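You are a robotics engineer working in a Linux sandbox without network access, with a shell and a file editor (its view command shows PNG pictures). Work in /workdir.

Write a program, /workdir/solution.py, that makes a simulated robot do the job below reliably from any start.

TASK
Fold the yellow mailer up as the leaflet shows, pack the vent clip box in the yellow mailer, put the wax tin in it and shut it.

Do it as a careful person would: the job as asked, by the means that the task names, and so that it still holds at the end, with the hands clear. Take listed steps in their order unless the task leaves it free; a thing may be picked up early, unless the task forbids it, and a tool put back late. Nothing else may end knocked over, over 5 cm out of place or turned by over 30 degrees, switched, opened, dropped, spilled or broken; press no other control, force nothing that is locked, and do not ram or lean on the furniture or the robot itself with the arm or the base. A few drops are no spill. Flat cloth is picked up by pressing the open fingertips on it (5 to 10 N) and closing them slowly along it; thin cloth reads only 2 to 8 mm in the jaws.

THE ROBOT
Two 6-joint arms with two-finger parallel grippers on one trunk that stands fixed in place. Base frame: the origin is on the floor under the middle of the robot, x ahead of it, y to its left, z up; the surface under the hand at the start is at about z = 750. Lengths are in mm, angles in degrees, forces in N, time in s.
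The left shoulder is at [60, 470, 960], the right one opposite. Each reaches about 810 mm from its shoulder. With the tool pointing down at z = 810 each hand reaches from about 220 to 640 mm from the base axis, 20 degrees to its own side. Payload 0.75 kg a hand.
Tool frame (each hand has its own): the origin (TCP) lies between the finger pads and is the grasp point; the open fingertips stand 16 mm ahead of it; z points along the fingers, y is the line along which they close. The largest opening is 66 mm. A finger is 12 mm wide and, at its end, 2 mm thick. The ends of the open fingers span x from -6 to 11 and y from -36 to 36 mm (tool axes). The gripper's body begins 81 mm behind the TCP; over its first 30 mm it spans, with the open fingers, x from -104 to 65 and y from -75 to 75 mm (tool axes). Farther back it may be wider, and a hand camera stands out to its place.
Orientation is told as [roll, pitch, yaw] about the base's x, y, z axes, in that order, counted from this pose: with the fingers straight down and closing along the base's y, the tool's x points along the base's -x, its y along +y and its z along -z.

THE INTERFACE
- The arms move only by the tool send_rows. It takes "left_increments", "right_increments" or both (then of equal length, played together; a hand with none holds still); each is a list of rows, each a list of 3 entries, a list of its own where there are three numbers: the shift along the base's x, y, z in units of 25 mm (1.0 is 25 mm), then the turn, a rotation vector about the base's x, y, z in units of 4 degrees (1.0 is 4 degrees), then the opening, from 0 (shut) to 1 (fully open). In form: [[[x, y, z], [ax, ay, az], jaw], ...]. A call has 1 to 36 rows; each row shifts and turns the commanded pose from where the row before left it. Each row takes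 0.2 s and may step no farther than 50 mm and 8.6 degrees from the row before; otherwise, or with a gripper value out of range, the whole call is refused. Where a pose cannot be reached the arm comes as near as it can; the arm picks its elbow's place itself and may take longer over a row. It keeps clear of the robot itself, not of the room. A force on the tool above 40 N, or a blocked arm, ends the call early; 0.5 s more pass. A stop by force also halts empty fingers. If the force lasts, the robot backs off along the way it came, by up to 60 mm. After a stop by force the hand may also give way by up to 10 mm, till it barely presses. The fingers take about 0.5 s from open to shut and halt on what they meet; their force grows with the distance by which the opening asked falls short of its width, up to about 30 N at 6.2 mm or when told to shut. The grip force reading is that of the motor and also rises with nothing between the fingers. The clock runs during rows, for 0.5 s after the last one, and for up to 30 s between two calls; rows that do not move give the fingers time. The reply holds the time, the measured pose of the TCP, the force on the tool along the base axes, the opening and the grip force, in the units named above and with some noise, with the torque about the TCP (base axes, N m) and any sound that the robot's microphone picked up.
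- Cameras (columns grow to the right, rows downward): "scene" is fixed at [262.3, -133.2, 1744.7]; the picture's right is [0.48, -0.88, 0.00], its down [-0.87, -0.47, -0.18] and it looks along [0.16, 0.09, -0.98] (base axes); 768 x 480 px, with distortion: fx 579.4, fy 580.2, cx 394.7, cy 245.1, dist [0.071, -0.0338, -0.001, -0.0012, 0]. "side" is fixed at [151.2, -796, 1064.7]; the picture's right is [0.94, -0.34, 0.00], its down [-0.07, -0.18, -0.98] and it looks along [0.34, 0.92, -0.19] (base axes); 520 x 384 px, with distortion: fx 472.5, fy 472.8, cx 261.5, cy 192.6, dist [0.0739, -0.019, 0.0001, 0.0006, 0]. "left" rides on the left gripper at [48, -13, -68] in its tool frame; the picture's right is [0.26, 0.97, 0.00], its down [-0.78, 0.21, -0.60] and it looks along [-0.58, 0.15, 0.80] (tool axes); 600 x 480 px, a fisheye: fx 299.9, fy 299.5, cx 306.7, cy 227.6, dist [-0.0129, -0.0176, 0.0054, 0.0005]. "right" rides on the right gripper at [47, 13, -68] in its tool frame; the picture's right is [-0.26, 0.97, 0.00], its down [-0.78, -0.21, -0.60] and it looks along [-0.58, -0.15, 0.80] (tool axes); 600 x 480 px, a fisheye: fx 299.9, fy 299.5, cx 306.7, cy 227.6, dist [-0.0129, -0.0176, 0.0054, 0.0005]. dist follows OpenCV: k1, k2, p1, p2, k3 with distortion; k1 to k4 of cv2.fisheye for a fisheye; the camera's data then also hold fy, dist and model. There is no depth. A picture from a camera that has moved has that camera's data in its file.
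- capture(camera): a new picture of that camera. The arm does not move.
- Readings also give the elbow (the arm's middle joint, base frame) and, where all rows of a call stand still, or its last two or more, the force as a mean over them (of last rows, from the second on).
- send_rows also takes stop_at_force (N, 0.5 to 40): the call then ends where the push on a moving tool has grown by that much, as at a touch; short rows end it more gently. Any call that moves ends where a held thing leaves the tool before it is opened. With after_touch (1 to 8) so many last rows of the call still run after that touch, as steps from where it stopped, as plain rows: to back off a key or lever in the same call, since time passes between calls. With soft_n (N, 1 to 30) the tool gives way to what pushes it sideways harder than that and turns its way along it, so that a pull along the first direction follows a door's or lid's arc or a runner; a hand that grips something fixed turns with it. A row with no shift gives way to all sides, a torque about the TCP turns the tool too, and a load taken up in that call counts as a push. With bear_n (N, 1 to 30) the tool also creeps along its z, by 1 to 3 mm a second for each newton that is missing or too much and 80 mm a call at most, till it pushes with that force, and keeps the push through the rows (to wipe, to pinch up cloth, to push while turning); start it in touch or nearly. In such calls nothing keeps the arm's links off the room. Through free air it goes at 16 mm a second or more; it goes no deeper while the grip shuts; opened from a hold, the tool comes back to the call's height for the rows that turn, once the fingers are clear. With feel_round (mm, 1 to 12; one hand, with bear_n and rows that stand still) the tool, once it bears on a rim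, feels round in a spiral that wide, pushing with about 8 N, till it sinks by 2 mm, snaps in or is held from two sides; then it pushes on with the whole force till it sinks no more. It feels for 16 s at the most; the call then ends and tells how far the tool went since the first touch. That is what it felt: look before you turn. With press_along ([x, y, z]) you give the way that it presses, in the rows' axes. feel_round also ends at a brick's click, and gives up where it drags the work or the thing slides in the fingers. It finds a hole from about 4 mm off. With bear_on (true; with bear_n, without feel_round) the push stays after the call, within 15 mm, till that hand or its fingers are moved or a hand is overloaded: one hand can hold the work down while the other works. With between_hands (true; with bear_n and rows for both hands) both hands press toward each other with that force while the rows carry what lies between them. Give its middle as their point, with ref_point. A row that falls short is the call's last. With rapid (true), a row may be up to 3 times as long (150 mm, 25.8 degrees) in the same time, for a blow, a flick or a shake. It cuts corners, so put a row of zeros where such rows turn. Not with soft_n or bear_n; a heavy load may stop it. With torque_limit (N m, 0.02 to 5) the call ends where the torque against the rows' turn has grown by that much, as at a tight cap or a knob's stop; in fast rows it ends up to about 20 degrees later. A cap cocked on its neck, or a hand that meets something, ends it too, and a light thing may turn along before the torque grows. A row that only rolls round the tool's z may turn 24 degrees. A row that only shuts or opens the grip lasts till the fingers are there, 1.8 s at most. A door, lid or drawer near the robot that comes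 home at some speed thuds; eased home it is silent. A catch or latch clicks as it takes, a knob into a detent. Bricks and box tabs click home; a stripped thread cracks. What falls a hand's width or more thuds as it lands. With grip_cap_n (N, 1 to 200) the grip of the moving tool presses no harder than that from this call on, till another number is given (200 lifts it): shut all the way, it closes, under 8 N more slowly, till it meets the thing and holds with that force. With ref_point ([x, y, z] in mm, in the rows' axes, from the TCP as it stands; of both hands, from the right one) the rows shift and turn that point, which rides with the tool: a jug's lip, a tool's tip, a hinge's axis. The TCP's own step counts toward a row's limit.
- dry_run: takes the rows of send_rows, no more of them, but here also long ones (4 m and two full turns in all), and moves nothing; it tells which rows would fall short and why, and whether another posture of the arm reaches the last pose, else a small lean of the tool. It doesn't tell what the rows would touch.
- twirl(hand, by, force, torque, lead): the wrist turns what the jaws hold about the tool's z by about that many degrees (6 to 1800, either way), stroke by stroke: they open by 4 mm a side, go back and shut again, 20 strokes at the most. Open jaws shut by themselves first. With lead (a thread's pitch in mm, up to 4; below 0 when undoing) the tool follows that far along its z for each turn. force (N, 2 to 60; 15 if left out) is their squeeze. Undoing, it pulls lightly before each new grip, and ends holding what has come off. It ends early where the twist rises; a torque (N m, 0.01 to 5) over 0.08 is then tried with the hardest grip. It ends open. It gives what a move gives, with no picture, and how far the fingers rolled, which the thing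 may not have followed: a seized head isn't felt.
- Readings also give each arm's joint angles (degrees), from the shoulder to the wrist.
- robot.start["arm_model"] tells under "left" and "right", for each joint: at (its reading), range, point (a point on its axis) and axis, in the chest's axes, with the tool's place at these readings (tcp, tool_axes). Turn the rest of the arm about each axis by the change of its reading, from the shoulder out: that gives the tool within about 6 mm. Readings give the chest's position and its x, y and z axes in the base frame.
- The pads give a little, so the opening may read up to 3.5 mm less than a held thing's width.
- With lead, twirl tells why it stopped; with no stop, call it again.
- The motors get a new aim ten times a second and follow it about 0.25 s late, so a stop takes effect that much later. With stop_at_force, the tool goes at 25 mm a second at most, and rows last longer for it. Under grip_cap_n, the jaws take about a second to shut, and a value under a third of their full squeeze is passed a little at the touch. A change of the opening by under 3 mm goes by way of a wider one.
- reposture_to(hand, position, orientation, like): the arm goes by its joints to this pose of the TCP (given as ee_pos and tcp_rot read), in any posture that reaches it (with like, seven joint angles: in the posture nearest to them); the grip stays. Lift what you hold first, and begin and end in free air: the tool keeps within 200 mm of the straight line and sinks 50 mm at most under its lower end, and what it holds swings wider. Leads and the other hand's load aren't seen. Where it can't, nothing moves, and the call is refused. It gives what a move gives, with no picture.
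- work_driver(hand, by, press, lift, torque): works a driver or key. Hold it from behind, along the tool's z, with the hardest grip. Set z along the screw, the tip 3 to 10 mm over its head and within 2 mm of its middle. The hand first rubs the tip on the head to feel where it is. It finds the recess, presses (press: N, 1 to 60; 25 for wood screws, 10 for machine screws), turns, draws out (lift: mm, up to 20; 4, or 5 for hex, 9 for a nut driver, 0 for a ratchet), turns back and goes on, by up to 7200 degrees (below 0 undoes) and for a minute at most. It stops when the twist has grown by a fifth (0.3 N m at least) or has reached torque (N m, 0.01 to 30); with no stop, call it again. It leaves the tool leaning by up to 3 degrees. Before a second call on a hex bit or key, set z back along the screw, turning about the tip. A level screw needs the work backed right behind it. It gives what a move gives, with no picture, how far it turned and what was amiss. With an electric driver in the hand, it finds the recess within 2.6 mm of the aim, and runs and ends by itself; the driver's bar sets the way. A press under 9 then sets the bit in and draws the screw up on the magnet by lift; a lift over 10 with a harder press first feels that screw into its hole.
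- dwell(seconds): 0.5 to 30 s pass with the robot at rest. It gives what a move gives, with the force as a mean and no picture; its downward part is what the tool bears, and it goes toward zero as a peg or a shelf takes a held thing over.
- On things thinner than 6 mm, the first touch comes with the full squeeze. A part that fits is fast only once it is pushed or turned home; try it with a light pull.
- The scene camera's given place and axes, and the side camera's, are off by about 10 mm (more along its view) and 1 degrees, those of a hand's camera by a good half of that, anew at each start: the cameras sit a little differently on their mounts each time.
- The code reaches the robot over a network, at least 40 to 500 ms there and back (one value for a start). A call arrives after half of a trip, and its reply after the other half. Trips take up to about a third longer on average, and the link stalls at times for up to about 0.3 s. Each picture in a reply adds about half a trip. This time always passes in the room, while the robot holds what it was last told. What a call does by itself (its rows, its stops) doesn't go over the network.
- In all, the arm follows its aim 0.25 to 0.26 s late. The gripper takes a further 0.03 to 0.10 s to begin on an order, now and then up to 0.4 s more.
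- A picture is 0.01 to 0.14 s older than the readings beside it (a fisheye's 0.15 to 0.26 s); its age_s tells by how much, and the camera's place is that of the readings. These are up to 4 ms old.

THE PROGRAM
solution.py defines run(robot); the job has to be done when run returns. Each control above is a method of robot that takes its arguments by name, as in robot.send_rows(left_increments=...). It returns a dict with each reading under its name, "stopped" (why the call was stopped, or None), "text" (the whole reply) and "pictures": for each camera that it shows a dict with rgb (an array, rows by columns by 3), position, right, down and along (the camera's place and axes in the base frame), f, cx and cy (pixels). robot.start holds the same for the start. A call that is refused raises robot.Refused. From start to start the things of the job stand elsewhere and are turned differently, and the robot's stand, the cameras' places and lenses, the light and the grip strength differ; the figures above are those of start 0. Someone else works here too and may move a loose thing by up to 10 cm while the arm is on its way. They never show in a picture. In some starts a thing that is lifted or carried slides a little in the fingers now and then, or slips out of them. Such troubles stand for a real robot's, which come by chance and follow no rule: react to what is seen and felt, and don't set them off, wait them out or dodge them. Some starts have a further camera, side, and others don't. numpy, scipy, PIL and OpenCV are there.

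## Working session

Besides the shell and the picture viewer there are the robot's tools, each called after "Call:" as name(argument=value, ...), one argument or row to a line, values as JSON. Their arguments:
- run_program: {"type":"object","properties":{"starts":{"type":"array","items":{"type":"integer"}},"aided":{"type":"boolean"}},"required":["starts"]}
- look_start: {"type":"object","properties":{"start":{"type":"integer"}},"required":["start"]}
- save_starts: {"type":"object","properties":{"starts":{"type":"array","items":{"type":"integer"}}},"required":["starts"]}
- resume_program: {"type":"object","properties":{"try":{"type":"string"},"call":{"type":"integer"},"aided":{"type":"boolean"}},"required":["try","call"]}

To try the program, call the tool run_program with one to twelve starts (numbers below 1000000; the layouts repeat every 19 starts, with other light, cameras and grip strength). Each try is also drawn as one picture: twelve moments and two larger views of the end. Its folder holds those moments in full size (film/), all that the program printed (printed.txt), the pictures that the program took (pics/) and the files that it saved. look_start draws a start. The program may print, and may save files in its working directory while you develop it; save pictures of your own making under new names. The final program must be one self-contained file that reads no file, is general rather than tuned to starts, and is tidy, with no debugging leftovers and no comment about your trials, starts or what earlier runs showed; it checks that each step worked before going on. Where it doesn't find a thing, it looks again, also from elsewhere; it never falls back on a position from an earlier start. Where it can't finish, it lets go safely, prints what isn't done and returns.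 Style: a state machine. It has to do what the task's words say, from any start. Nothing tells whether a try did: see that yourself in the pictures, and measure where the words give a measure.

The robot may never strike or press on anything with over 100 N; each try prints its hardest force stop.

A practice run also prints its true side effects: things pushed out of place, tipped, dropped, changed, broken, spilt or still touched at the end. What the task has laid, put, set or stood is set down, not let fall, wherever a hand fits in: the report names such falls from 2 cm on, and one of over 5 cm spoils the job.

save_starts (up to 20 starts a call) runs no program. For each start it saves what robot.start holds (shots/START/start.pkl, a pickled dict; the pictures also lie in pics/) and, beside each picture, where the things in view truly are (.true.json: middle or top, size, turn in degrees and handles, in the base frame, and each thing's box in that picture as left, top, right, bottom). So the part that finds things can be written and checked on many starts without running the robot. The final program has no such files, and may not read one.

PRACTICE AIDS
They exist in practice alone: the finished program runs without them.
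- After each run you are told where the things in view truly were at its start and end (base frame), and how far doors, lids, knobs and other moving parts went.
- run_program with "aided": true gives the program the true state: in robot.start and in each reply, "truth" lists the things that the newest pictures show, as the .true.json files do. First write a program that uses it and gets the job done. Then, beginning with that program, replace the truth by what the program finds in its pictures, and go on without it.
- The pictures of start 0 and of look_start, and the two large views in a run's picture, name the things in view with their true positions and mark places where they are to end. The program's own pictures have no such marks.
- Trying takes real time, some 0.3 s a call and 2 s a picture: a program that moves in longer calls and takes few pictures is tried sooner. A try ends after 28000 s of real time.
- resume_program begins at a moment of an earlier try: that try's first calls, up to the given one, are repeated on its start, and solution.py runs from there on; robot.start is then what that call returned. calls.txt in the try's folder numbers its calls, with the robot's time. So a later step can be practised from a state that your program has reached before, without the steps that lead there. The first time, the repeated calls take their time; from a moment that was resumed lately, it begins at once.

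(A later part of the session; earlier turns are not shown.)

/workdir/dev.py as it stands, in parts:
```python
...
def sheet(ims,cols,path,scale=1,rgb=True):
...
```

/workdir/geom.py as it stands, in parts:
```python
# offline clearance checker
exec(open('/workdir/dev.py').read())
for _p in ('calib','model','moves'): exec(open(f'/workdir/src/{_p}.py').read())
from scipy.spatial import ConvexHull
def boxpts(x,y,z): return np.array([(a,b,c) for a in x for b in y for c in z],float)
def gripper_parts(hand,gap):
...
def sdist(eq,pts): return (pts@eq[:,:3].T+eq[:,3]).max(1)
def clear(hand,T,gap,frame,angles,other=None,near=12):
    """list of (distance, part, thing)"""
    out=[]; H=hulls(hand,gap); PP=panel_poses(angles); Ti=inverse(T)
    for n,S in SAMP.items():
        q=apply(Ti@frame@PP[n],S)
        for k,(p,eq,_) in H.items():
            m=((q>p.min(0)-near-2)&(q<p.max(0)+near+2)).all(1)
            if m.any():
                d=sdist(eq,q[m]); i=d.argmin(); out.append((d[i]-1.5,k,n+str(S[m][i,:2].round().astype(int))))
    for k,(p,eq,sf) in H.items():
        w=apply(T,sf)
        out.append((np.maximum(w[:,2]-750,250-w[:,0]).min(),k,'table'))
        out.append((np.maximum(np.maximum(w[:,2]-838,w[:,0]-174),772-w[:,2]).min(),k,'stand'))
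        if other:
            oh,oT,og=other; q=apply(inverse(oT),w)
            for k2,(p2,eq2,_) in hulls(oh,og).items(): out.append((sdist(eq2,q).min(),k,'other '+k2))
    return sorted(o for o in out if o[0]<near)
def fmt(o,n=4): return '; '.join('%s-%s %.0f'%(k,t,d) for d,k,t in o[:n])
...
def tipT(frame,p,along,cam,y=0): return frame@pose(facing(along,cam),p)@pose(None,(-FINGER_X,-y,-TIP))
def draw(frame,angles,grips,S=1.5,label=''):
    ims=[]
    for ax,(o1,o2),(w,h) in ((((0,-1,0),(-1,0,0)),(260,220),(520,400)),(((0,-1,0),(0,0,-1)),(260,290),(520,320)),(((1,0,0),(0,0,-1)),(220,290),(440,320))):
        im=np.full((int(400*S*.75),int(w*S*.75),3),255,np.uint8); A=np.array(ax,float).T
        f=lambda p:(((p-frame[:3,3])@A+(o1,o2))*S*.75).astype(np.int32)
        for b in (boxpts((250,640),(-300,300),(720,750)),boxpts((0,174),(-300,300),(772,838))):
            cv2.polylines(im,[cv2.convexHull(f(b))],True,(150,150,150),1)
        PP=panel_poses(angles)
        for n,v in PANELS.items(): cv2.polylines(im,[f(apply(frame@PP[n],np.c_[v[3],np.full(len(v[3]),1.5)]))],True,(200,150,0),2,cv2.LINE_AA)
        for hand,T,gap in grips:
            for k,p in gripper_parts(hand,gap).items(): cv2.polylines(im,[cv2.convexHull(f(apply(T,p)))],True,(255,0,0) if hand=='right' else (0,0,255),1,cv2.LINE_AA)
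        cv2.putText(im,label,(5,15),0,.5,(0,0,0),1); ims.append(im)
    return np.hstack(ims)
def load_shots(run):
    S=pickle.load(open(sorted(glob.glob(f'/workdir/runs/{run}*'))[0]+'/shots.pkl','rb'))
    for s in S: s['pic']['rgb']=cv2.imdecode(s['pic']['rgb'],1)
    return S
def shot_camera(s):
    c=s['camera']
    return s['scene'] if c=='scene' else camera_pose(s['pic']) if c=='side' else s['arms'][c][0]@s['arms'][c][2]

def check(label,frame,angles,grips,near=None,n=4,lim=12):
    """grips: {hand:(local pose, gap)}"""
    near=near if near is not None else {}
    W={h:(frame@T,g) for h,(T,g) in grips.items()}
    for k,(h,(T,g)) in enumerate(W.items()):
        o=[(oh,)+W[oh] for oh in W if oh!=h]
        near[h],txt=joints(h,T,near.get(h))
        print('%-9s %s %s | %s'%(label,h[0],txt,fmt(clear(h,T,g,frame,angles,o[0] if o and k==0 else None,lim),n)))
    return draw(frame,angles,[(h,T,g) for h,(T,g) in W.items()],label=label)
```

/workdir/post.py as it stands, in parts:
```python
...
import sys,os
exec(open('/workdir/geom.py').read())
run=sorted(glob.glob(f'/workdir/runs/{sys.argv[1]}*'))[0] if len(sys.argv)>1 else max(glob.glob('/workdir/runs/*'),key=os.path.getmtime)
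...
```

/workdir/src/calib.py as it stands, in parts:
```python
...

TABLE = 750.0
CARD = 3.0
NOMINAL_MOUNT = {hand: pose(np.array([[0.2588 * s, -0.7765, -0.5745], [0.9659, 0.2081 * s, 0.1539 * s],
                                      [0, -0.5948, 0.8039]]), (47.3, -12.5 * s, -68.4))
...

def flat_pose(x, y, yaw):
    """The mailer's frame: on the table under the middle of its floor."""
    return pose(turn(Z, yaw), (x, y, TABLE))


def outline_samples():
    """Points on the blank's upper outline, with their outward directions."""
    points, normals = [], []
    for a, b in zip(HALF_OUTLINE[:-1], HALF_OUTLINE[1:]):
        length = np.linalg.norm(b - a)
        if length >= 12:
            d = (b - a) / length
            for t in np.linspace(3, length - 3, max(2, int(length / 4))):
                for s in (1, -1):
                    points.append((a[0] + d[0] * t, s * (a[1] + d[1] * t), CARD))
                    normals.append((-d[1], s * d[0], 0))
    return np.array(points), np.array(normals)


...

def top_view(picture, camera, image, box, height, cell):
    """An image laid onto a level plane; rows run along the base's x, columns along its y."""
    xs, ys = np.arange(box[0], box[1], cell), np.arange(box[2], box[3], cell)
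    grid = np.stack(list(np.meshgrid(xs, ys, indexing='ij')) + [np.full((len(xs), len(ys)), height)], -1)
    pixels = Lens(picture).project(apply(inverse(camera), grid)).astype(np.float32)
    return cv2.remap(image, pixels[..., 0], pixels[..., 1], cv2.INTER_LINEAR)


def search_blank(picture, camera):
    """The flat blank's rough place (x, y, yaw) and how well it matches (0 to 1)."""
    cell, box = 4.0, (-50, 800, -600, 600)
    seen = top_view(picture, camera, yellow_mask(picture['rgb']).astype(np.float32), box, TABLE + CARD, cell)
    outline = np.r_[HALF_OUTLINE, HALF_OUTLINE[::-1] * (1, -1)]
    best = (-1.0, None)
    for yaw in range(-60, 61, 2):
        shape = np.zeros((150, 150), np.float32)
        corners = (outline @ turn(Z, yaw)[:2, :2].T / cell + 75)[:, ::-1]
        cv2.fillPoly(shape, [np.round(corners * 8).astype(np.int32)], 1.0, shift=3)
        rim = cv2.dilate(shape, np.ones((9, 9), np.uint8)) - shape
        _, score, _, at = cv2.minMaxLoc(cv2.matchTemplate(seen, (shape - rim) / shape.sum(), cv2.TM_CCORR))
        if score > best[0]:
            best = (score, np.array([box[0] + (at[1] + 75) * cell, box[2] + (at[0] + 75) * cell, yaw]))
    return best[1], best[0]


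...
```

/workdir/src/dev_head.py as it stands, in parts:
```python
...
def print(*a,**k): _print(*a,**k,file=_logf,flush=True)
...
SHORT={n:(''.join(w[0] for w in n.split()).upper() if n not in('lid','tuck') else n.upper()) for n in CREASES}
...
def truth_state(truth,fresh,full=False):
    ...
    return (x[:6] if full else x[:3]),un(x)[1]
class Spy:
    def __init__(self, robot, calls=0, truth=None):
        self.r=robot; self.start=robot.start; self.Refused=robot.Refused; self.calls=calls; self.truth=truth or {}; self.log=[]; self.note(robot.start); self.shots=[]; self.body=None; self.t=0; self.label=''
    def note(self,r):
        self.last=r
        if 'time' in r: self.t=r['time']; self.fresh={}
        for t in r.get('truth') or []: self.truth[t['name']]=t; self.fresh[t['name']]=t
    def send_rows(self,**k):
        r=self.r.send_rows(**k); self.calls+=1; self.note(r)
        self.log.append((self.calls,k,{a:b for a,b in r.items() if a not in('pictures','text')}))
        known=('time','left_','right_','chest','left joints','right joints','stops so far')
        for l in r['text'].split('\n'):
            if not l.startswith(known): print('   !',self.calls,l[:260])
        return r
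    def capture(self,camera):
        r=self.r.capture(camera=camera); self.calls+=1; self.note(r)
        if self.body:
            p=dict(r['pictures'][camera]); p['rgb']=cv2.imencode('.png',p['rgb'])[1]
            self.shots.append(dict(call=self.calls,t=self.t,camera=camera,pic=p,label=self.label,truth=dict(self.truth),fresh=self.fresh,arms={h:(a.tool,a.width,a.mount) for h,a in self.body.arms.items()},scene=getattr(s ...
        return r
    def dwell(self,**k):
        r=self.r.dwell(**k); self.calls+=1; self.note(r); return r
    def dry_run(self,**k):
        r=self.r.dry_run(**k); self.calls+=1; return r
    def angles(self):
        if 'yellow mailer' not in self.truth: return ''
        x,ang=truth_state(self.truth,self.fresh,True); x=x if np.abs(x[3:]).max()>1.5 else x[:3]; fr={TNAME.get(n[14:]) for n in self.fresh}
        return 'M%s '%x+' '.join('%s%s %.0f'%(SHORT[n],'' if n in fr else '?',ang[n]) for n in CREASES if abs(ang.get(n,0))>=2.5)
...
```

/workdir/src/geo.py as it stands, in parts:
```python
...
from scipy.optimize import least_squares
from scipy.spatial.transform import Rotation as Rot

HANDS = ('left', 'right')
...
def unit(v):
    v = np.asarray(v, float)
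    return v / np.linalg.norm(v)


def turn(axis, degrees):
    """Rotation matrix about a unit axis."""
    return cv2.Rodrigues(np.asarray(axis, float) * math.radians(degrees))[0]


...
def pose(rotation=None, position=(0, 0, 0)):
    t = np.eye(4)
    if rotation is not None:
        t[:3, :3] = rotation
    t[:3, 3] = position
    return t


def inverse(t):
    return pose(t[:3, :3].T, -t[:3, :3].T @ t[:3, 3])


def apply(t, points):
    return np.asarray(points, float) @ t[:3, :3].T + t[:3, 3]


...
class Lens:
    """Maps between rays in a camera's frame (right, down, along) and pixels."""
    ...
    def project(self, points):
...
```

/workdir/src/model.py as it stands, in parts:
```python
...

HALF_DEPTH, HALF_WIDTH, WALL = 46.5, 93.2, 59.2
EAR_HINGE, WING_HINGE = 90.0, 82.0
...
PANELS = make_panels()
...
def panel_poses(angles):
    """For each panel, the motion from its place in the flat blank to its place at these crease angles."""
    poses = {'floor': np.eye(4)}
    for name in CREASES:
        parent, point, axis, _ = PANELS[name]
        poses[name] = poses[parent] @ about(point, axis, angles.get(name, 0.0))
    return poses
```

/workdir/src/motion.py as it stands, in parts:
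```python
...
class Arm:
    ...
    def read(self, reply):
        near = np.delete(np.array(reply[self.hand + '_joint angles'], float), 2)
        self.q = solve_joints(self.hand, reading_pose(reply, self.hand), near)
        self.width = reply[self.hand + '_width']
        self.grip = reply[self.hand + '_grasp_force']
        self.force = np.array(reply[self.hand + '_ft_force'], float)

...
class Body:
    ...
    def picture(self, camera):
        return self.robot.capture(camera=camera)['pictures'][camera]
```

View /workdir/pics/a.png

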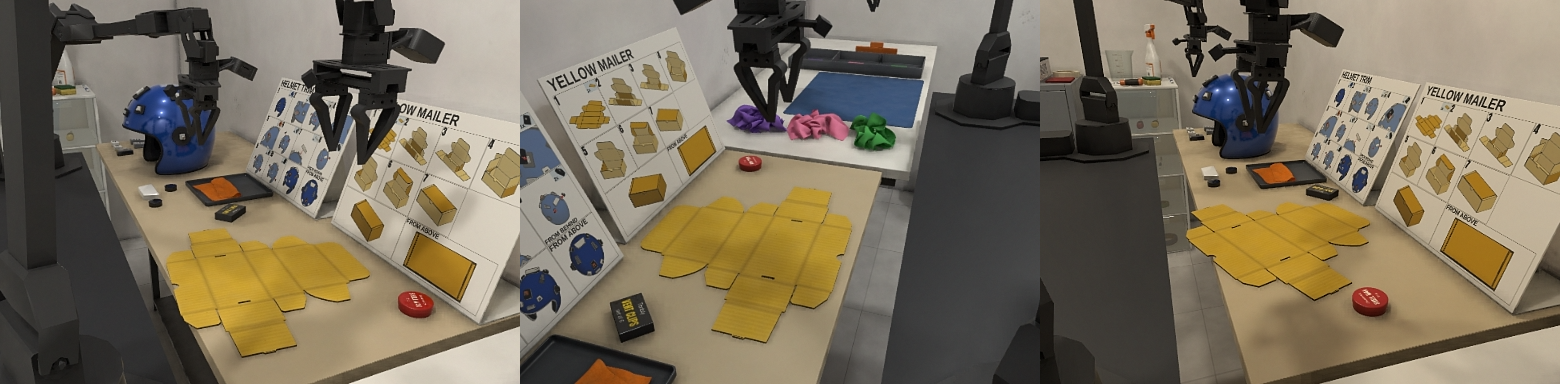

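```bash
mkdir -p /workdir/prog && cd /workdir/prog && python3 - <<'E'
import re
g=open('../src/geo.py').read(); k=open('../src/kin.py').read(); c=open('../src/calib.py').read(); m=open('../src/model.py').read(); mo=open('../src/motion.py').read()
open('10_geo.py','w').write(g)
open('20_kin.py','w').write(k)
open('30_model.py','w').write(m.replace("HALF_DEPTH, HALF_WIDTH, WALL =","TABLE, CARD = 750.0, 3.0\nHALF_DEPTH, HALF_WIDTH, WALL ="))
open('40_calib.py','w').write(c.replace("TABLE = 750.0\nCARD = 3.0\n",""))
open('50_motion.py','w').write(mo)
E
cat >> 30_model.py <<'E'


def flat_pose(x, y, yaw):
    """A frame on the table; the mailer's lies under the middle of its floor, with u away from the robot."""
    return pose(turn(Z, yaw), (x, y, TABLE))


def flat_place(frame):
    return np.array([frame[0, 3], frame[1, 3], math.degrees(math.atan2(frame[1, 0], frame[0, 0]))])


BORDERS = {name: ConvexHull(panel[3]).equations for name, panel in PANELS.items()}


def outside(name, points):
    """How far points of the flat blank lie outside a panel (below zero inside)."""
    return (points[..., :2] @ BORDERS[name][:, :2].T + BORDERS[name][:, 2]).max(-1)


def card_distance(points, angles):
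    """The distance from points in the mailer's frame to the nearest card."""
    local = {name: apply(inverse(t), points) for name, t in panel_poses(angles).items()}
    return np.min([np.hypot(np.maximum(outside(name, p), 0), p[..., 2] - CARD / 2) for name, p in local.items()], 0)
E
python3 - <<'E'
s=open('/workdir/prog/40_calib.py').read()
a=s.index('def flat_pose'); b=s.index('def outline_samples')
open('/workdir/prog/40_calib.py','w').write(s[:a]+s[b:])
s=open('/workdir/prog/10_geo.py').read()
s=s.replace("from scipy.spatial.transform","from scipy.spatial import ConvexHull\nfrom scipy.spatial.transform")
open('/workdir/prog/10_geo.py','w').write(s)
E
cat > 45_track.py <<'E'


# ---------------------------------------------------------------- following the mailer as it is folded

class Skin:
    """The card's surface as facets: both faces of each panel and its edges, in short pieces."""

    def __init__(self):
        points, owners, facets = [], [], []
        for owner, (name, (_, _, _, outline)) in enumerate(PANELS.items()):
            ring = np.concatenate([np.linspace(a, b, math.ceil(np.linalg.norm(b - a) / 24), endpoint=False)
                                   for a, b in zip(outline, np.roll(outline, -1, 0))])
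            low = len(points) + np.arange(len(ring))
            high = low + len(ring)
            points += [np.r_[p, z] for z in (0, CARD) for p in ring]
            owners += [owner] * 2 * len(ring)
            facets += [(low, -Z, False), (high, Z, False)]
            sense = np.sign(cv2.contourArea(ring.astype(np.float32), oriented=True))
            for i, j in enumerate(np.roll(np.arange(len(ring)), -1)):
                normal = sense * np.cross(unit(np.r_[ring[j] - ring[i], 0]), Z)
                cut = all(outside(other, (ring[i] + ring[j]) / 2 + normal[:2]) > 0 for other in PANELS)
                facets.append(([low[i], low[j], high[j], high[i]], normal, cut and abs(normal[0]) > 0.5))
        self.points, self.owners = np.array(points), np.array(owners)
        self.corners = [np.array(facet[0]) for facet in facets]
        self.normals, self.fluted = np.array([f[1] for f in facets]), np.array([f[2] for f in facets])
        self.centres = np.array([self.points[corners].mean(0) for corners in self.corners])
        self.facet_owners = self.owners[[corners[0] for corners in self.corners]]

    def shape(self, frame, angles):
        """The panels' poses and the skin's points in the base frame."""
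        poses = frame @ np.array(list(panel_poses(angles).values()))
        own = poses[self.owners]
        return poses, np.einsum('nij,nj->ni', own[:, :3, :3], self.points) + own[:, :3, 3]

    def seen_from(self, eye, poses):
        """The facets that face the eye, and among them the dark fluted edges that nothing hides."""
        eyes = np.array([apply(inverse(t), eye) for t in poses])
        facing_eye = ((eyes[self.facet_owners] - self.centres) * self.normals).sum(1) > 0
        dark = np.flatnonzero(facing_eye & self.fluted)
        own = poses[self.facet_owners[dark]]
        spots = np.einsum('nij,nj->ni', own[:, :3, :3], self.centres[dark] + self.normals[dark]) + own[:, :3, 3]
        clear = np.ones(len(dark), bool)
        for name, t, e in zip(PANELS, poses, eyes):
            p = apply(inverse(t), spots)
            share = (CARD / 2 - p[:, 2]) / (e[2] - p[:, 2] + 1e-9)
            clear &= (share < 0) | (share > 1) | (outside(name, p + (e - p) * share[:, None]) > 0)
        return np.flatnonzero(facing_eye), dark[clear]


SKIN = Skin()


def purity(rgb):
    """About 0.5 on the yellow card, 0.2 on the table and 0 on grey."""
    return (rgb[..., :2].min(-1) - rgb[..., 2]) / (rgb[..., :2].max(-1) + 10)


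def disc(radius):
    return cv2.getStructuringElement(cv2.MORPH_ELLIPSE, (2 * radius + 1, 2 * radius + 1))


class View:
    """A picture as a map of yellowness, with the places left out where something may hide the mailer."""

    def __init__(self, picture, camera, sway):
        self.lens, self.camera, self.sway = Lens(picture), camera, sway
        rgb = cv2.GaussianBlur(picture['rgb'].astype(np.float32), (0, 0), 0.5)
        pure, value, chroma = purity(rgb), rgb.max(2), np.maximum(rgb[..., 1] - rgb[..., 2], 1)
        self.yellow = np.clip((pure - 0.22) / 0.25, 0, 1)
        if GROOVE and not self.lens.fisheye:
            self.yellow *= np.clip(chroma / cv2.morphologyEx(chroma, cv2.MORPH_CLOSE, disc(2)) * 1.1, 0, 1) ** GROOVE
        bright = np.percentile(value[pure > 0.4], 80) if (pure > 0.4).any() else 255
        foreign = ((value < 0.42 * bright) & (pure < 0.42)) | ((value < 0.7 * bright) & (pure < 0.09))
        foreign |= (rgb[..., 0] > 1.9 * rgb[..., 1]) & (pure < 0.3)
        width = 3 if self.lens.fisheye else 1
        foreign = cv2.morphologyEx(foreign.astype(np.uint8), cv2.MORPH_OPEN, disc(width))
        self.known = 1 - cv2.dilate(foreign, disc(width + 1)).astype(np.float32)

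    def focus(self, points, cell):
        """Work on the part of the picture round these points, in pixels of about cell mm."""
        local = apply(inverse(self.camera), points)
        self.step = max(1.0, cell * self.lens.f[0] / np.median(np.linalg.norm(local, axis=1)))
        pixels, limit = self.lens.project(local), np.array(self.yellow.shape[::-1])
        low = np.clip(pixels.min(0) - 10 * self.step, 0, limit - 8 * self.step).astype(int)
        high = np.clip(pixels.max(0) + 10 * self.step, low + 8 * self.step, limit).astype(int)
        self.size = tuple(((high - low) / self.step).astype(int))
        self.origin, self.scale = low - 0.5, np.array(self.size) / (high - low)
        known, yellow = (image[low[1]:high[1], low[0]:high[0]] for image in (self.known, self.yellow))
        self.weight = cv2.resize(known, self.size, interpolation=cv2.INTER_AREA)
        self.target = cv2.resize(known * yellow, self.size, interpolation=cv2.INTER_AREA)
        self.cell = cell

    def draw(self, points, facets, shift):
        """The mailer as this view would show it, shifted by so many mm."""
        pixels = (self.lens.project(apply(inverse(self.camera), points)) - self.origin) * self.scale + shift / self.cell
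        fixed = np.round((pixels * 4 - 0.5) * 16).astype(np.int32)
        canvas = np.zeros((self.size[1] * 4, self.size[0] * 4), np.uint8)
        for group, shade in zip(facets, (255, SHADE)):
            for facet in group:
                cv2.fillPoly(canvas, [fixed[SKIN.corners[facet]]], shade, shift=4)
        return cv2.resize(canvas, self.size, interpolation=cv2.INTER_AREA).astype(np.float32) / 255

    def errors(self, points, facets, shift):
        return cv2.GaussianBlur(self.draw(points, facets, shift) * self.weight - self.target, (0, 0), 1.0).ravel()

GROOVE=1; SHADE=40

class Fit:
    """The mailer's place and crease angles, fitted to views by drawing it and comparing."""

    def __init__(self, views, frame, angles, spreads):
        self.views, self.angles, self.names = views, dict(angles), list(spreads)
        self.first = np.r_[flat_place(frame), [angles[name] for name in spreads], np.zeros(2 * len(views))]
        self.spread = np.r_[40, 40, 15, list(spreads.values()), np.repeat([view.sway for view in views], 2)]
        self.x = self.first.copy()
        self.own = 3 + len(spreads)

    def state(self, x):
        return flat_pose(*x[:3]), {**self.angles, **dict(zip(self.names, x[3:]))}

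    def errors(self, x, facets=None):
        """The differences between drawing and pictures, and the facets that were drawn."""
        poses, points = SKIN.shape(*self.state(x))
        facets = facets or [SKIN.seen_from(view.camera[:3, 3], poses) for view in self.views]
        shifts = x[self.own:].reshape(-1, 2)
        return np.concatenate([v.errors(points, f, s) for v, f, s in zip(self.views, facets, shifts)]), facets

    def focus(self, cell):
        for view in self.views:
            view.focus(SKIN.shape(*self.state(self.x))[1], cell)

    def refine(self, cell, rounds, count=None):
        """Gauss-Newton steps on the first count unknowns, in pixels of cell mm."""
        self.focus(cell)
        steps = np.eye(len(self.x))[:count] * cell * 0.5
        spread = self.spread[:count]
        for _ in range(rounds):
            errors, facets = self.errors(self.x)
            slopes = np.array([self.errors(self.x + step, facets)[0] - errors for step in steps]) / (cell * 0.5)
            weighted = slopes / (1 + (errors / (0.5 if cell > 3 else 0.25)) ** 2)
            normal = weighted @ slopes.T + np.diag(spread ** -2.0)
            change = np.linalg.solve(normal, -weighted @ errors - (self.x - self.first)[:count] / spread ** 2)
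            self.x[:count] += change
            if np.abs(change).max() < 0.15 * cell:
                break
        self.doubt = np.sqrt(np.diag(np.linalg.inv(normal)))

    def scan(self, name, cell):
        """Try the whole range of one crease."""
        k = 3 + self.names.index(name)
        self.focus(cell)
        trials = [np.r_[self.x[:k], angle, self.x[k + 1:]] for angle in np.r_[self.x[k], np.arange(0, 150, 7)]]
        self.x = min(trials, key=lambda x: np.minimum(self.errors(x)[0] ** 2, 0.5).sum()
                     + ((x[k] - self.first[k]) / self.spread[k]) ** 2)

    def mismatch(self):
        """The share of the drawn mailer that the best view shows as something else."""
        poses, points = SKIN.shape(*self.state(self.x))
        shares = []
        for view, shift in zip(self.views, self.x[self.own:].reshape(-1, 2)):
            drawn = view.draw(points, SKIN.seen_from(view.camera[:3, 3], poses), shift) * view.weight
            shares.append(np.maximum(drawn - view.target - 0.3, 0).sum() / (drawn.sum() + 1))
        return shares


def track(views, frame, angles, spreads):
    fit = Fit(views, frame, angles, spreads)
    fit.refine(18, 6, 3)
    fit.refine(8, 3)
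    for name, spread in spreads.items():
        if spread > 20:
            fit.scan(name, 4)
    fit.refine(4, 4)
    fit.refine(1.8, 5)
    return fit
E
cd /workdir && cat > pg.py <<'E'
# offline: load the program parts and the dev helpers
import glob as _g
for _f in sorted(_g.glob('/workdir/prog/[0-9]*.py')): exec(compile(open(_f).read(),_f,'exec'))
_d=open('/workdir/dev.py').read(); exec(_d[_d.index('\n'):])
_d=open('/workdir/geom.py').read(); exec(_d[_d.index('from scipy.spatial import'):].replace('def draw(','def draw3(').replace('return draw(','return draw3(').replace('def clear(','def gclear(').replace('fmt(clear(','fmt(gclear('))
_d=open('/workdir/src/dev_head.py').read(); exec(_d[_d.index('TNAME='):_d.index('class Spy')])
import time
def overlay(fit,pics):
    out=[]; poses,pts=SKIN.shape(*fit.state(fit.x))
    for v,s in zip(fit.views,fit.x[fit.own:].reshape(-1,2)):
        d=v.draw(pts,SKIN.seen_from(v.camera[:3,3],poses),s); im=(np.dstack([v.target,d,(1-v.weight)*.7])*255).clip(0,255).astype(np.uint8)
        k=min(400/im.shape[1],320/im.shape[0]); out.append(cv2.resize(im,None,fx=k,fy=k))
    return out
E
cat > k1.py <<'E'
exec(open('pg.py').read())
np.set_printoptions(precision=1)
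EARS=[h+' '+w+' ear' for h in HANDS for w in('front','back')]
rng=np.random.default_rng(0); ims=[]
cases=(('025','b3',['front','back','lid']),('025','b4',['front','back','lid']),('027','lbe',['front','back','lid']+EARS),('036','free',['front','back','lid']+EARS),('039','rolled',['back','lid']),('041','packed',['back','lid']),('044','left',['back','lid','left wing','right wing']),('049','start',['back','lid','tuck','left wing','right wing']))
for run,lab,names in cases:
    S=[s for s in load_shots(run) if s['label']==lab and s['camera']!='side']; S=[s for s in S if s['call']>S[-1]['call']-3]
    s=S[-1]; x,ang=truth_state(s['truth'],s['fresh']); F=s['off']@flat_pose(*x)
    views=[View(q['pic'],shot_camera(q),0.2 if q['camera']=='scene' else 2.5) for q in S]
    for rep in range(2):
        a0={**ang,**{n:ang[n]+rng.normal()*(2 if n=='lid' else 7) for n in names}}; F0=F@pose(turn(Z,rng.normal()*3),np.r_[rng.normal(size=2)*(6,40)[rep],0])
        t=time.time(); fit=track(views,F0,a0,{n:3 if n=='lid' else 10 for n in names})
        print(run,lab,[q['camera'][0] for q in S],'%.1fs'%(time.time()-t),fit.x[:3]-flat_place(F),' '.join('%s %.0f/%.0f'%(SHORT[n],fit.x[3+i],ang[n]) for i,n in enumerate(names)),fit.x[fit.own:],np.round(np.array(fit.mismatch())*100))
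    ims+=overlay(fit,S)
sheet(ims,4,'pics/a.png')
E
python3 k1.py
```

```text
025 b3 ['s'] 0.6s [1.8 0.  0.3] F 84/83 B 42/39 LID 1/0 [0.2 0.1] [0.]
025 b3 ['s'] 0.2s [1.4 0.1 0.2] F 92/83 B 43/39 LID -2/0 [0.1 0.1] [0.]
025 b4 ['s'] 0.4s [ 2.  -0.1 -0. ] F 81/83 B 81/79 LID -0/2 [0.1 0.2] [0.]
025 b4 ['s'] 0.7s [ 3.2 -0.1  0. ] F 82/83 B 83/79 LID -2/2 [0.2 0.3] [0.]
027 lbe ['l', 's'] 1.6s [1.2 0.2 0.3] F 78/74 B 74/71 LID -2/1 LFE 89/88 LBE 88/86 RFE 87/85 RBE 84/85 [ 1.7 -0.4  0.2  0.3] [0. 0.]
027 lbe ['l', 's'] 1.4s [48.3 10.8 16.8] F 34/74 B 90/71 LID -3/1 LFE 89/88 LBE 96/86 RFE 85/85 RBE 71/85 [-6.8 -1.7  0.1  0.1] [ 5. 10.]
036 free ['r', 'l'] 1.5s [ 1.  -2.9 -0.5] F 73/72 B 73/71 LID -5/-0 LFE 104/87 LBE 90/86 RFE 93/85 RBE 87/85 [ 1.3  2.3 -1.9  1.2] [1. 1.]
036 free ['r', 'l'] 1.7s [ 3.2 -5.   0.3] F 71/72 B 74/71 LID -5/-0 LFE 92/87 LBE 76/86 RFE 91/85 RBE 90/85 [ 3.9  2.  -2.   0.8] [1. 1.]
039 rolled ['l', 'r'] 0.8s [1.2 0.4 0.2] B 88/88 LID -1/-0 [-1.2 -1.2  0.3 -1.2] [0. 0.]
039 rolled ['l', 'r'] 0.9s [ 1.3 -0.2  0.1] B 87/88 LID 1/-0 [-0.7 -1.2  0.9 -1.5] [0. 1.]
041 packed ['r', 's'] 0.8s [10.8 -0.3  0.7] B 97/87 LID -8/0 [-0.   5.7  0.2  0.1] [2. 1.]
041 packed ['r', 's'] 1.0s [16.4 -0.5  0.6] B 101/87 LID -12/0 [-0.3  6.   0.2  0.1] [2. 1.]
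044 left ['l', 'r'] 1.1s [2.7 1.8 1.2] B 89/87 LID 0/1 LW 106/96 RW 89/87 [ 0.8 -0.1  1.1 -2.2] [0. 1.]
044 left ['l', 'r'] 1.1s [13.5 -0.1  9.4] B 101/87 LID -9/1 LW 108/96 RW 90/87 [ 4.2  7.3 11.3 -3.2] [2. 8.]
049 start ['l', 'r'] 1.1s [ 2.8 -1.   1.3] B 89/88 LID 1/2 TUCK 48/48 LW 102/95 RW 86/87 [ 0.3 -0.7 -0.   2. ] [1. 2.]
049 start ['l', 'r'] 1.1s [ 4.7 -1.2  1.9] B 89/88 LID 2/2 TUCK 47/48 LW 103/95 RW 83/87 [-0.8 -0.8  0.6  2.6] [1. 2.]
```

View /workdir/pics/a.png

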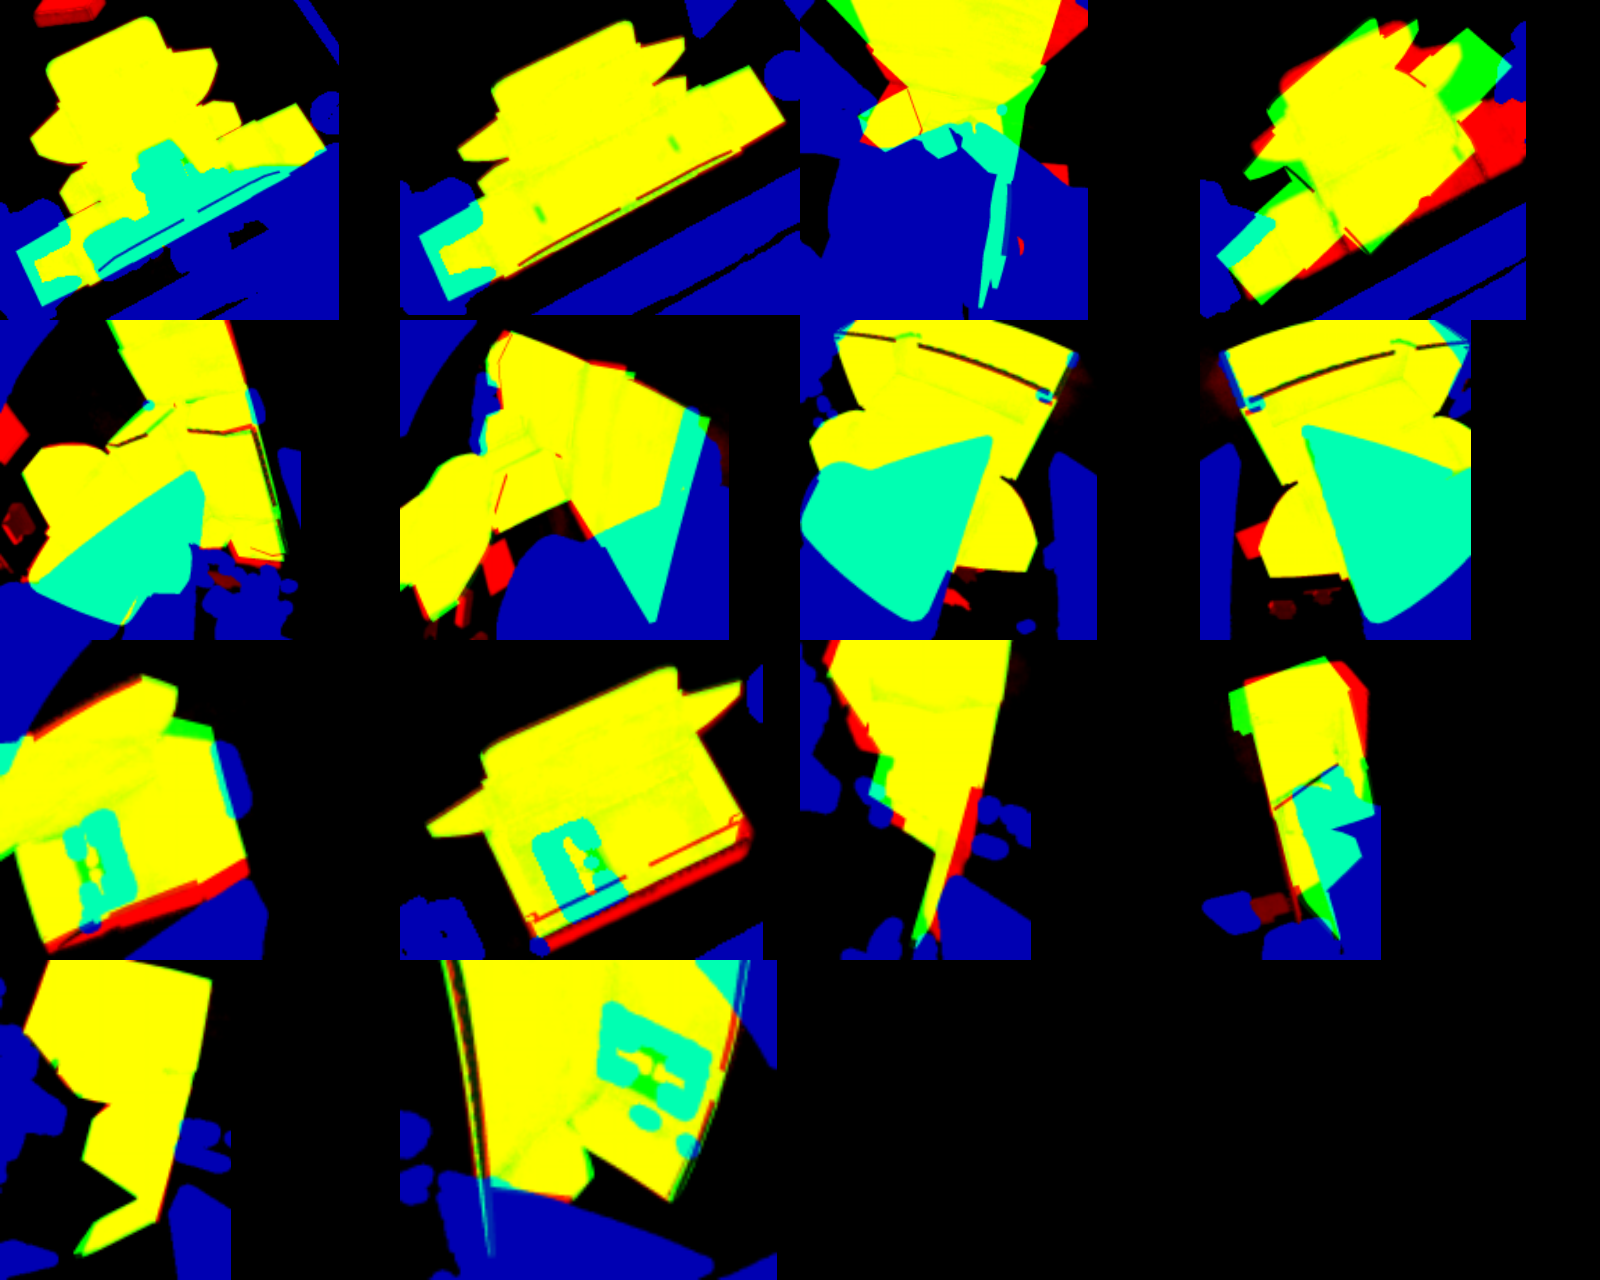

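```bash
cd /workdir/prog && python3 - <<'E'
s=open('45_track.py').read()
s=s[:s.index('    def focus(self, points, cell):')]
s=s.replace("""        self.facet_owners = self.owners[[corners[0] for corners in self.corners]]
""","""        self.facet_owners = self.owners[[corners[0] for corners in self.corners]]
        sides = np.array([corners for corners in self.corners if len(corners) == 4])
        self.edges = np.r_[sides[:, :2], sides[:, 2:]]
""").replace("/ 24)","/ 14)")
s+='''    def pixels(self, points, shift=0.0):
        return self.lens.project(apply(inverse(self.camera), points)) + shift

    def draw(self, poses, points, shift=0.0, zoom=2):
        """The yellowness that this view would show."""
        fixed = np.round(((self.pixels(points, shift) + 0.5) * zoom - 0.5) * 16).astype(np.int32)
        canvas = np.zeros(np.multiply(self.yellow.shape, zoom), np.uint8)
        for facets, shade in zip(SKIN.seen_from(self.camera[:3, 3], poses), (255, SHADE)):
            for facet in facets:
                cv2.fillPoly(canvas, [fixed[SKIN.corners[facet]]], shade, shift=4)
        return cv2.resize(canvas, self.yellow.shape[::-1], interpolation=cv2.INTER_AREA).astype(np.float32) / 255

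    def misfit(self, poses, points, shift=0.0):
        """How much (square mm) is drawn but not seen, less how much is both drawn and seen."""
        area = (np.linalg.norm(points.mean(0) - self.camera[:3, 3]) / self.lens.f[0]) ** 2
        return (self.draw(poses, points, shift, 1) * self.known * (1 - 2 * self.yellow)).sum() * area

    def match(self, poses, points, shift, reach):
        """For the edges that show in the drawing: where they are in the picture, within reach mm."""
        a, b = (self.pixels(points, shift)[SKIN.edges[:, k]] for k in (0, 1))
        length = np.linalg.norm(b - a, axis=1)
        middle, normal = (a + b) / 2, (b - a)[:, ::-1] * (1, -1) / np.maximum(length, 1e-6)[:, None]
        drawn = across(self.draw(poses, points, shift), middle, normal, 6)
        edges = np.flatnonzero((np.abs(drawn[:, 4] - drawn[:, 8]) > 0.55) & (length > 2)
                               & (across(self.known, middle, normal, 1).min(1) > 0.5 if reach < 4 else True))
        if not len(edges):
            return edges, middle[edges], normal[edges], 0
        drawn, middle, normal = drawn[edges], middle[edges], normal[edges]
        drawn -= drawn.mean(1, keepdims=True)
        steps = max(4, round(2 * reach * self.lens.f[0] / np.linalg.norm(points.mean(0) - self.camera[:3, 3])))
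        seen, known = (np.lib.stride_tricks.sliding_window_view(across(image, middle, normal, steps + 6), 13, 1)
                       for image in (self.yellow, self.known))
        score = np.einsum('nst,nt->ns', seen, drawn) / (drawn ** 2).sum(1, keepdims=True)
        rows = np.arange(len(edges))
        k = (np.minimum(score, 1.2) * (known.min(2) > 0.5) - 0.4 * np.linspace(-1, 1, 2 * steps + 1) ** 2).argmax(1)
        k = np.clip(k, 1, 2 * steps - 1)
        for _ in range(2):
            k = np.clip(k + np.argmax([score[rows, k + d] for d in (-1, 0, 1)], 0) - 1, 1, 2 * steps - 1)
        low, top, high = (score[rows, k + d] for d in (-1, 0, 1))
        good = (top > 0.25) & (top >= low) & (top >= high) & (known[rows, k].min(1) > 0.5)
        offset = (k - steps + 0.5 * (low - high) / np.minimum(low - 2 * top + high, -1e-4)) / 2
        return edges[good], (middle + normal * offset[:, None])[good], normal[good], (known[:, steps].min(1) > 0.5).sum()

GROOVE=1; SHADE=40

def across(image, middles, normals, steps):
    """The image along each normal, so many half pixels to either side."""
    at = (middles[:, None] + normals[:, None] * (np.arange(-steps, steps + 1) / 2)[:, None]).astype(np.float32)
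    return cv2.remap(image, at[..., 0], at[..., 1], cv2.INTER_LINEAR)


class Fit:
    """The mailer's place and crease angles, fitted to views; spreads tell how far each crease may be off."""

    def __init__(self, views, frame, angles, spreads):
        self.views, self.fixed, self.names = views, dict(angles), list(spreads)
        self.first = np.r_[flat_place(frame), [angles[name] for name in spreads], np.zeros(2 * len(views))]
        self.spread = np.r_[30, 30, 10, list(spreads.values()), np.repeat([view.sway for view in views], 2)]
        self.x = self.first.copy()
        self.share = self.count = 0

    def state(self, x):
        return flat_pose(*x[:3]), {**self.fixed, **dict(zip(self.names, x[3:]))}

    def shifts(self, x):
        return x[3 + len(self.names):].reshape(-1, 2)

    def refine(self, reach):
        """Find the edges within reach mm and fit to them."""
        shape = SKIN.shape(*self.state(self.x))
        found = [view.match(*shape, shift, reach) for view, shift in zip(self.views, self.shifts(self.x))]

        def errors(x):
            points = SKIN.shape(*self.state(x))[1]
            return np.concatenate([((view.pixels(points[SKIN.edges[edges]], shift).mean(1) - pixels) * normals).sum(1)
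                                   * view.sharpness for view, shift, (edges, pixels, normals, _)
                                   in zip(self.views, self.shifts(x), found)])

        error = errors(self.x)
        slopes = np.array([errors(self.x + step) - error for step in np.eye(len(self.x)) * 0.1]) * 10
        change, scale = np.zeros(len(self.x)), max(0.7, reach / 5)
        for k in range(10):
            weighted = slopes / (1 + ((error + change @ slopes) / (scale * max(1, 4 - k))) ** 2) / max(1.5, scale) ** 2
            normal = weighted @ slopes.T + np.diag(self.spread ** -2.0)
            change = np.linalg.solve(normal, -weighted @ error - (self.x - self.first) / self.spread ** 2)
        self.x = self.x + change
        self.doubt = np.sqrt(np.diag(np.linalg.inv(normal)))
        self.count = (np.abs(error + change @ slopes) < 1.5).sum()
        self.share = self.count / max(1, sum(part[3] for part in found))

    def scan(self, name):
        """Try the whole range of one crease."""
        k = 3 + self.names.index(name)

        def cost(x):
            shape = SKIN.shape(*self.state(x))
            return (sum(view.misfit(*shape, shift) for view, shift in zip(self.views, self.shifts(x)))
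                    + 3 * abs(x[k] - self.first[k]))

        self.x = min((np.r_[self.x[:k], angle, self.x[k + 1:]] for angle in np.r_[self.x[k], 0:150:8]), key=cost)

    def search(self, view):
        """Look for the mailer all over a view from above."""
        cell, box = 4.0, (100, 700, -450, 450)
        seen = top_view(view.lens, view.camera, view.known * (2 * view.yellow - 1), box, TABLE + 30, cell)
        here, best = self.x.copy(), -np.inf
        window = (here[0] - 140, here[0] + 260, here[1] - 240, here[1] + 240)
        seen = cv2.copyMakeBorder(seen, 20, 20, 20, 20, cv2.BORDER_CONSTANT)
        for yaw in range(-44, 45, 4):
            x = np.r_[here[:2], yaw, here[3:]]
            drawn = top_view(view.lens, view.camera, view.draw(*SKIN.shape(*self.state(x)), zoom=1), window, TABLE + 30, cell)
            _, score, _, at = cv2.minMaxLoc(cv2.matchTemplate(seen, drawn, cv2.TM_CCORR))
            if score > best:
                best, self.x = score, np.r_[box[0] + (at[1] - 20) * cell + 140, box[2] + (at[0] - 20) * cell + 240, x[2:]]
        self.first[:3] = self.x[:3]

    def settle(self):
        self.refine(24)
        self.refine(14)
        for name, spread in zip(self.names, self.spread[3:]):
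            if spread > 20:
                self.scan(name)
        for reach in (14, 8, 5, 3):
            self.refine(reach)
        return self
'''
s=s.replace("""        self.lens, self.camera, self.sway = Lens(picture), camera, sway
""","""        self.lens, self.camera = Lens(picture), camera
        self.sway, self.sharpness = (3.0, 0.7) if self.lens.fisheye else (0.1, 1.7)
""").replace("def __init__(self, picture, camera, sway)","def __init__(self, picture, camera)")
open('45_track.py','w').write(s)
s=open('40_calib.py').read()
s=s.replace("def top_view(picture, camera,","def top_view(lens, camera,").replace("pixels = Lens(picture).project(apply(inverse(camera), grid))","pixels = lens.project(apply(inverse(camera), grid))").replace("top_view(picture, camera, yellow","top_view(Lens(picture), camera, yellow")
open('40_calib.py','w').write(s)
s=open('../pg.py').read()
s=s[:s.index('def overlay')]+'''def overlay(fit,H=320):
    out=[]; poses,pts=SKIN.shape(*fit.state(fit.x))
    for v,s in zip(fit.views,fit.shifts(fit.x)):
        d=v.draw(poses,pts,s); im=(np.dstack([v.yellow*v.known,d,(1-v.known)*.7])*255).clip(0,255).astype(np.uint8)
        ys,xs=np.nonzero(d>.5)
        if len(ys): im=im[max(0,ys.min()-15):ys.max()+15,max(0,xs.min()-15):xs.max()+15]
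        k=min(H*1.25/im.shape[1],H/im.shape[0]); out.append(cv2.resize(im,None,fx=k,fy=k))
    return out
'''
open('../pg.py','w').write(s)
s=open('../k1.py').read()
s=s.replace(",0.2 if q['camera']=='scene' else 2.5","").replace("fit=track(views,F0,a0,{n:3 if n=='lid' else 10 for n in names})","fit=Fit(views,F0,a0,{n:3 if n=='lid' else 10 for n in names})\n        if rep and S[-1]['camera']=='scene': fit.search(views[-1])\n        fit.settle()").replace("(6,40)[rep]","(6,40 if S[-1]['camera']=='scene' else 6)[rep]").replace("fit.x[fit.own:],np.round(np.array(fit.mismatch())*100))","fit.shifts(fit.x).ravel(),fit.count,round(fit.share,2),fit.doubt[:3+len(names)])").replace("overlay(fit,S)","overlay(fit,260)")
open('../k1.py','w').write(s)
E
cd .. && python3 k1.py
```

```text
025 b3 ['s'] 0.2s [ 0.2 -0.3  0.1] F 84/83 B 40/39 LID 1/0 [ 0. -0.] 130 0.83 [ 0.4  0.4  0.1 10.   1.4  1.8]
025 b3 ['s'] 0.5s [ 0.4 -0.2  0.1] F 92/83 B 42/39 LID -1/0 [ 0. -0.] 133 0.83 [ 0.4  0.4  0.1 10.   1.4  1.8]
025 b4 ['s'] 0.2s [-0.1 -0.5 -0. ] F 74/83 B 79/79 LID 2/2 [-0. -0.] 194 0.9 [0.3 0.3 0.1 0.4 0.6 0.9]
025 b4 ['s'] 0.5s [ 0.4 -0.4 -0.1] F 83/83 B 79/79 LID 2/2 [-0. -0.] 179 0.83 [0.3 0.3 0.1 0.4 0.6 0.9]
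027 lbe ['l', 's'] 0.4s [-0.2 -0.   0. ] F 75/74 B 72/71 LID -0/1 LFE 90/88 LBE 88/86 RFE 87/85 RBE 84/85 [3.8 0.6 0.  0. ] 233 0.9 [0.3 0.3 0.1 0.5 0.9 1.3 1.4 1.4 1.5 1.5]
027 lbe ['l', 's'] 0.6s [-0.2 -0.  -0. ] F 75/74 B 72/71 LID -0/1 LFE 91/88 LBE 88/86 RFE 87/85 RBE 84/85 [3.8 0.6 0.  0. ] 237 0.9 [0.3 0.3 0.1 0.5 0.9 1.3 1.3 1.4 1.5 1.5]
036 free ['r', 'l'] 0.3s [ 0.2 -0.9 -0.7] F 74/72 B 68/71 LID 3/-0 LFE 101/87 LBE 99/86 RFE 87/85 RBE 89/85 [-0.7 -0.5 -0.   0.2] 121 0.58 [ 0.6  1.   0.1  0.5  1.5  2.2  9.9 10.   2.1  1.8]
036 free ['r', 'l'] 0.4s [ 0.4 -1.9 -0.8] F 74/72 B 72/71 LID -3/-0 LFE 92/87 LBE 76/86 RFE 85/85 RBE 88/85 [ 0.2  1.3 -0.3 -2.5] 122 0.56 [ 0.7  0.9  0.1  0.5  1.2  1.8 10.   6.8  2.2  1.7]
039 rolled ['l', 'r'] 0.3s [ 0.8 -0.9  0.3] B 88/88 LID -1/-0 [-0.7 -0.7  1.1 -1.2] 109 0.83 [0.4 0.6 0.2 1.  2.3]
039 rolled ['l', 'r'] 0.3s [ 0.7 -0.9  0.3] B 87/88 LID -0/-0 [-0.8 -0.7  1.4 -1.2] 108 0.82 [0.3 0.6 0.2 1.  2.4]
041 packed ['r', 's'] 0.3s [ 1.2 -0.4  0.1] B 88/87 LID -0/0 [-0.9  1.8  0.  -0. ] 163 0.81 [0.4 0.3 0.1 0.6 0.9]
041 packed ['r', 's'] 0.6s [ 1.2 -0.3  0.1] B 88/87 LID 0/0 [-0.8  1.8  0.  -0. ] 159 0.81 [0.4 0.3 0.1 0.6 0.9]
044 left ['l', 'r'] 0.3s [-0.9  0.8 -0.1] B 88/87 LID 0/1 LW 101/96 RW 88/87 [ 1.7 -1.1 -2.7 -0.4] 120 0.78 [1.2 1.7 0.2 0.7 0.9 6.  3.9]
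044 left ['l', 'r'] 0.3s [-1.9 -1.9 -1. ] B 87/87 LID 2/1 LW 92/96 RW 87/87 [ 1.6 -1.9 -4.9  2.2] 133 0.74 [1.4 1.6 0.3 0.7 0.9 6.6 3.9]
049 start ['l', 'r'] 0.4s [-0.7  0.4 -0.1] B 89/88 LID -1/2 TUCK 49/48 LW 100/95 RW 86/87 [ 2.6  0.4 -2.   0.1] 113 0.75 [ 1.   1.1  0.3  0.9  1.5  1.1  2.8 10. ]
049 start ['l', 'r'] 0.3s [-1.2 -0.2  0.1] B 87/88 LID 4/2 TUCK 47/48 LW 97/95 RW 83/87 [ 2.9  0.4 -2.7  0.1] 108 0.76 [ 1.1  1.1  0.3  1.   1.7  1.1  2.9 10. ]
```

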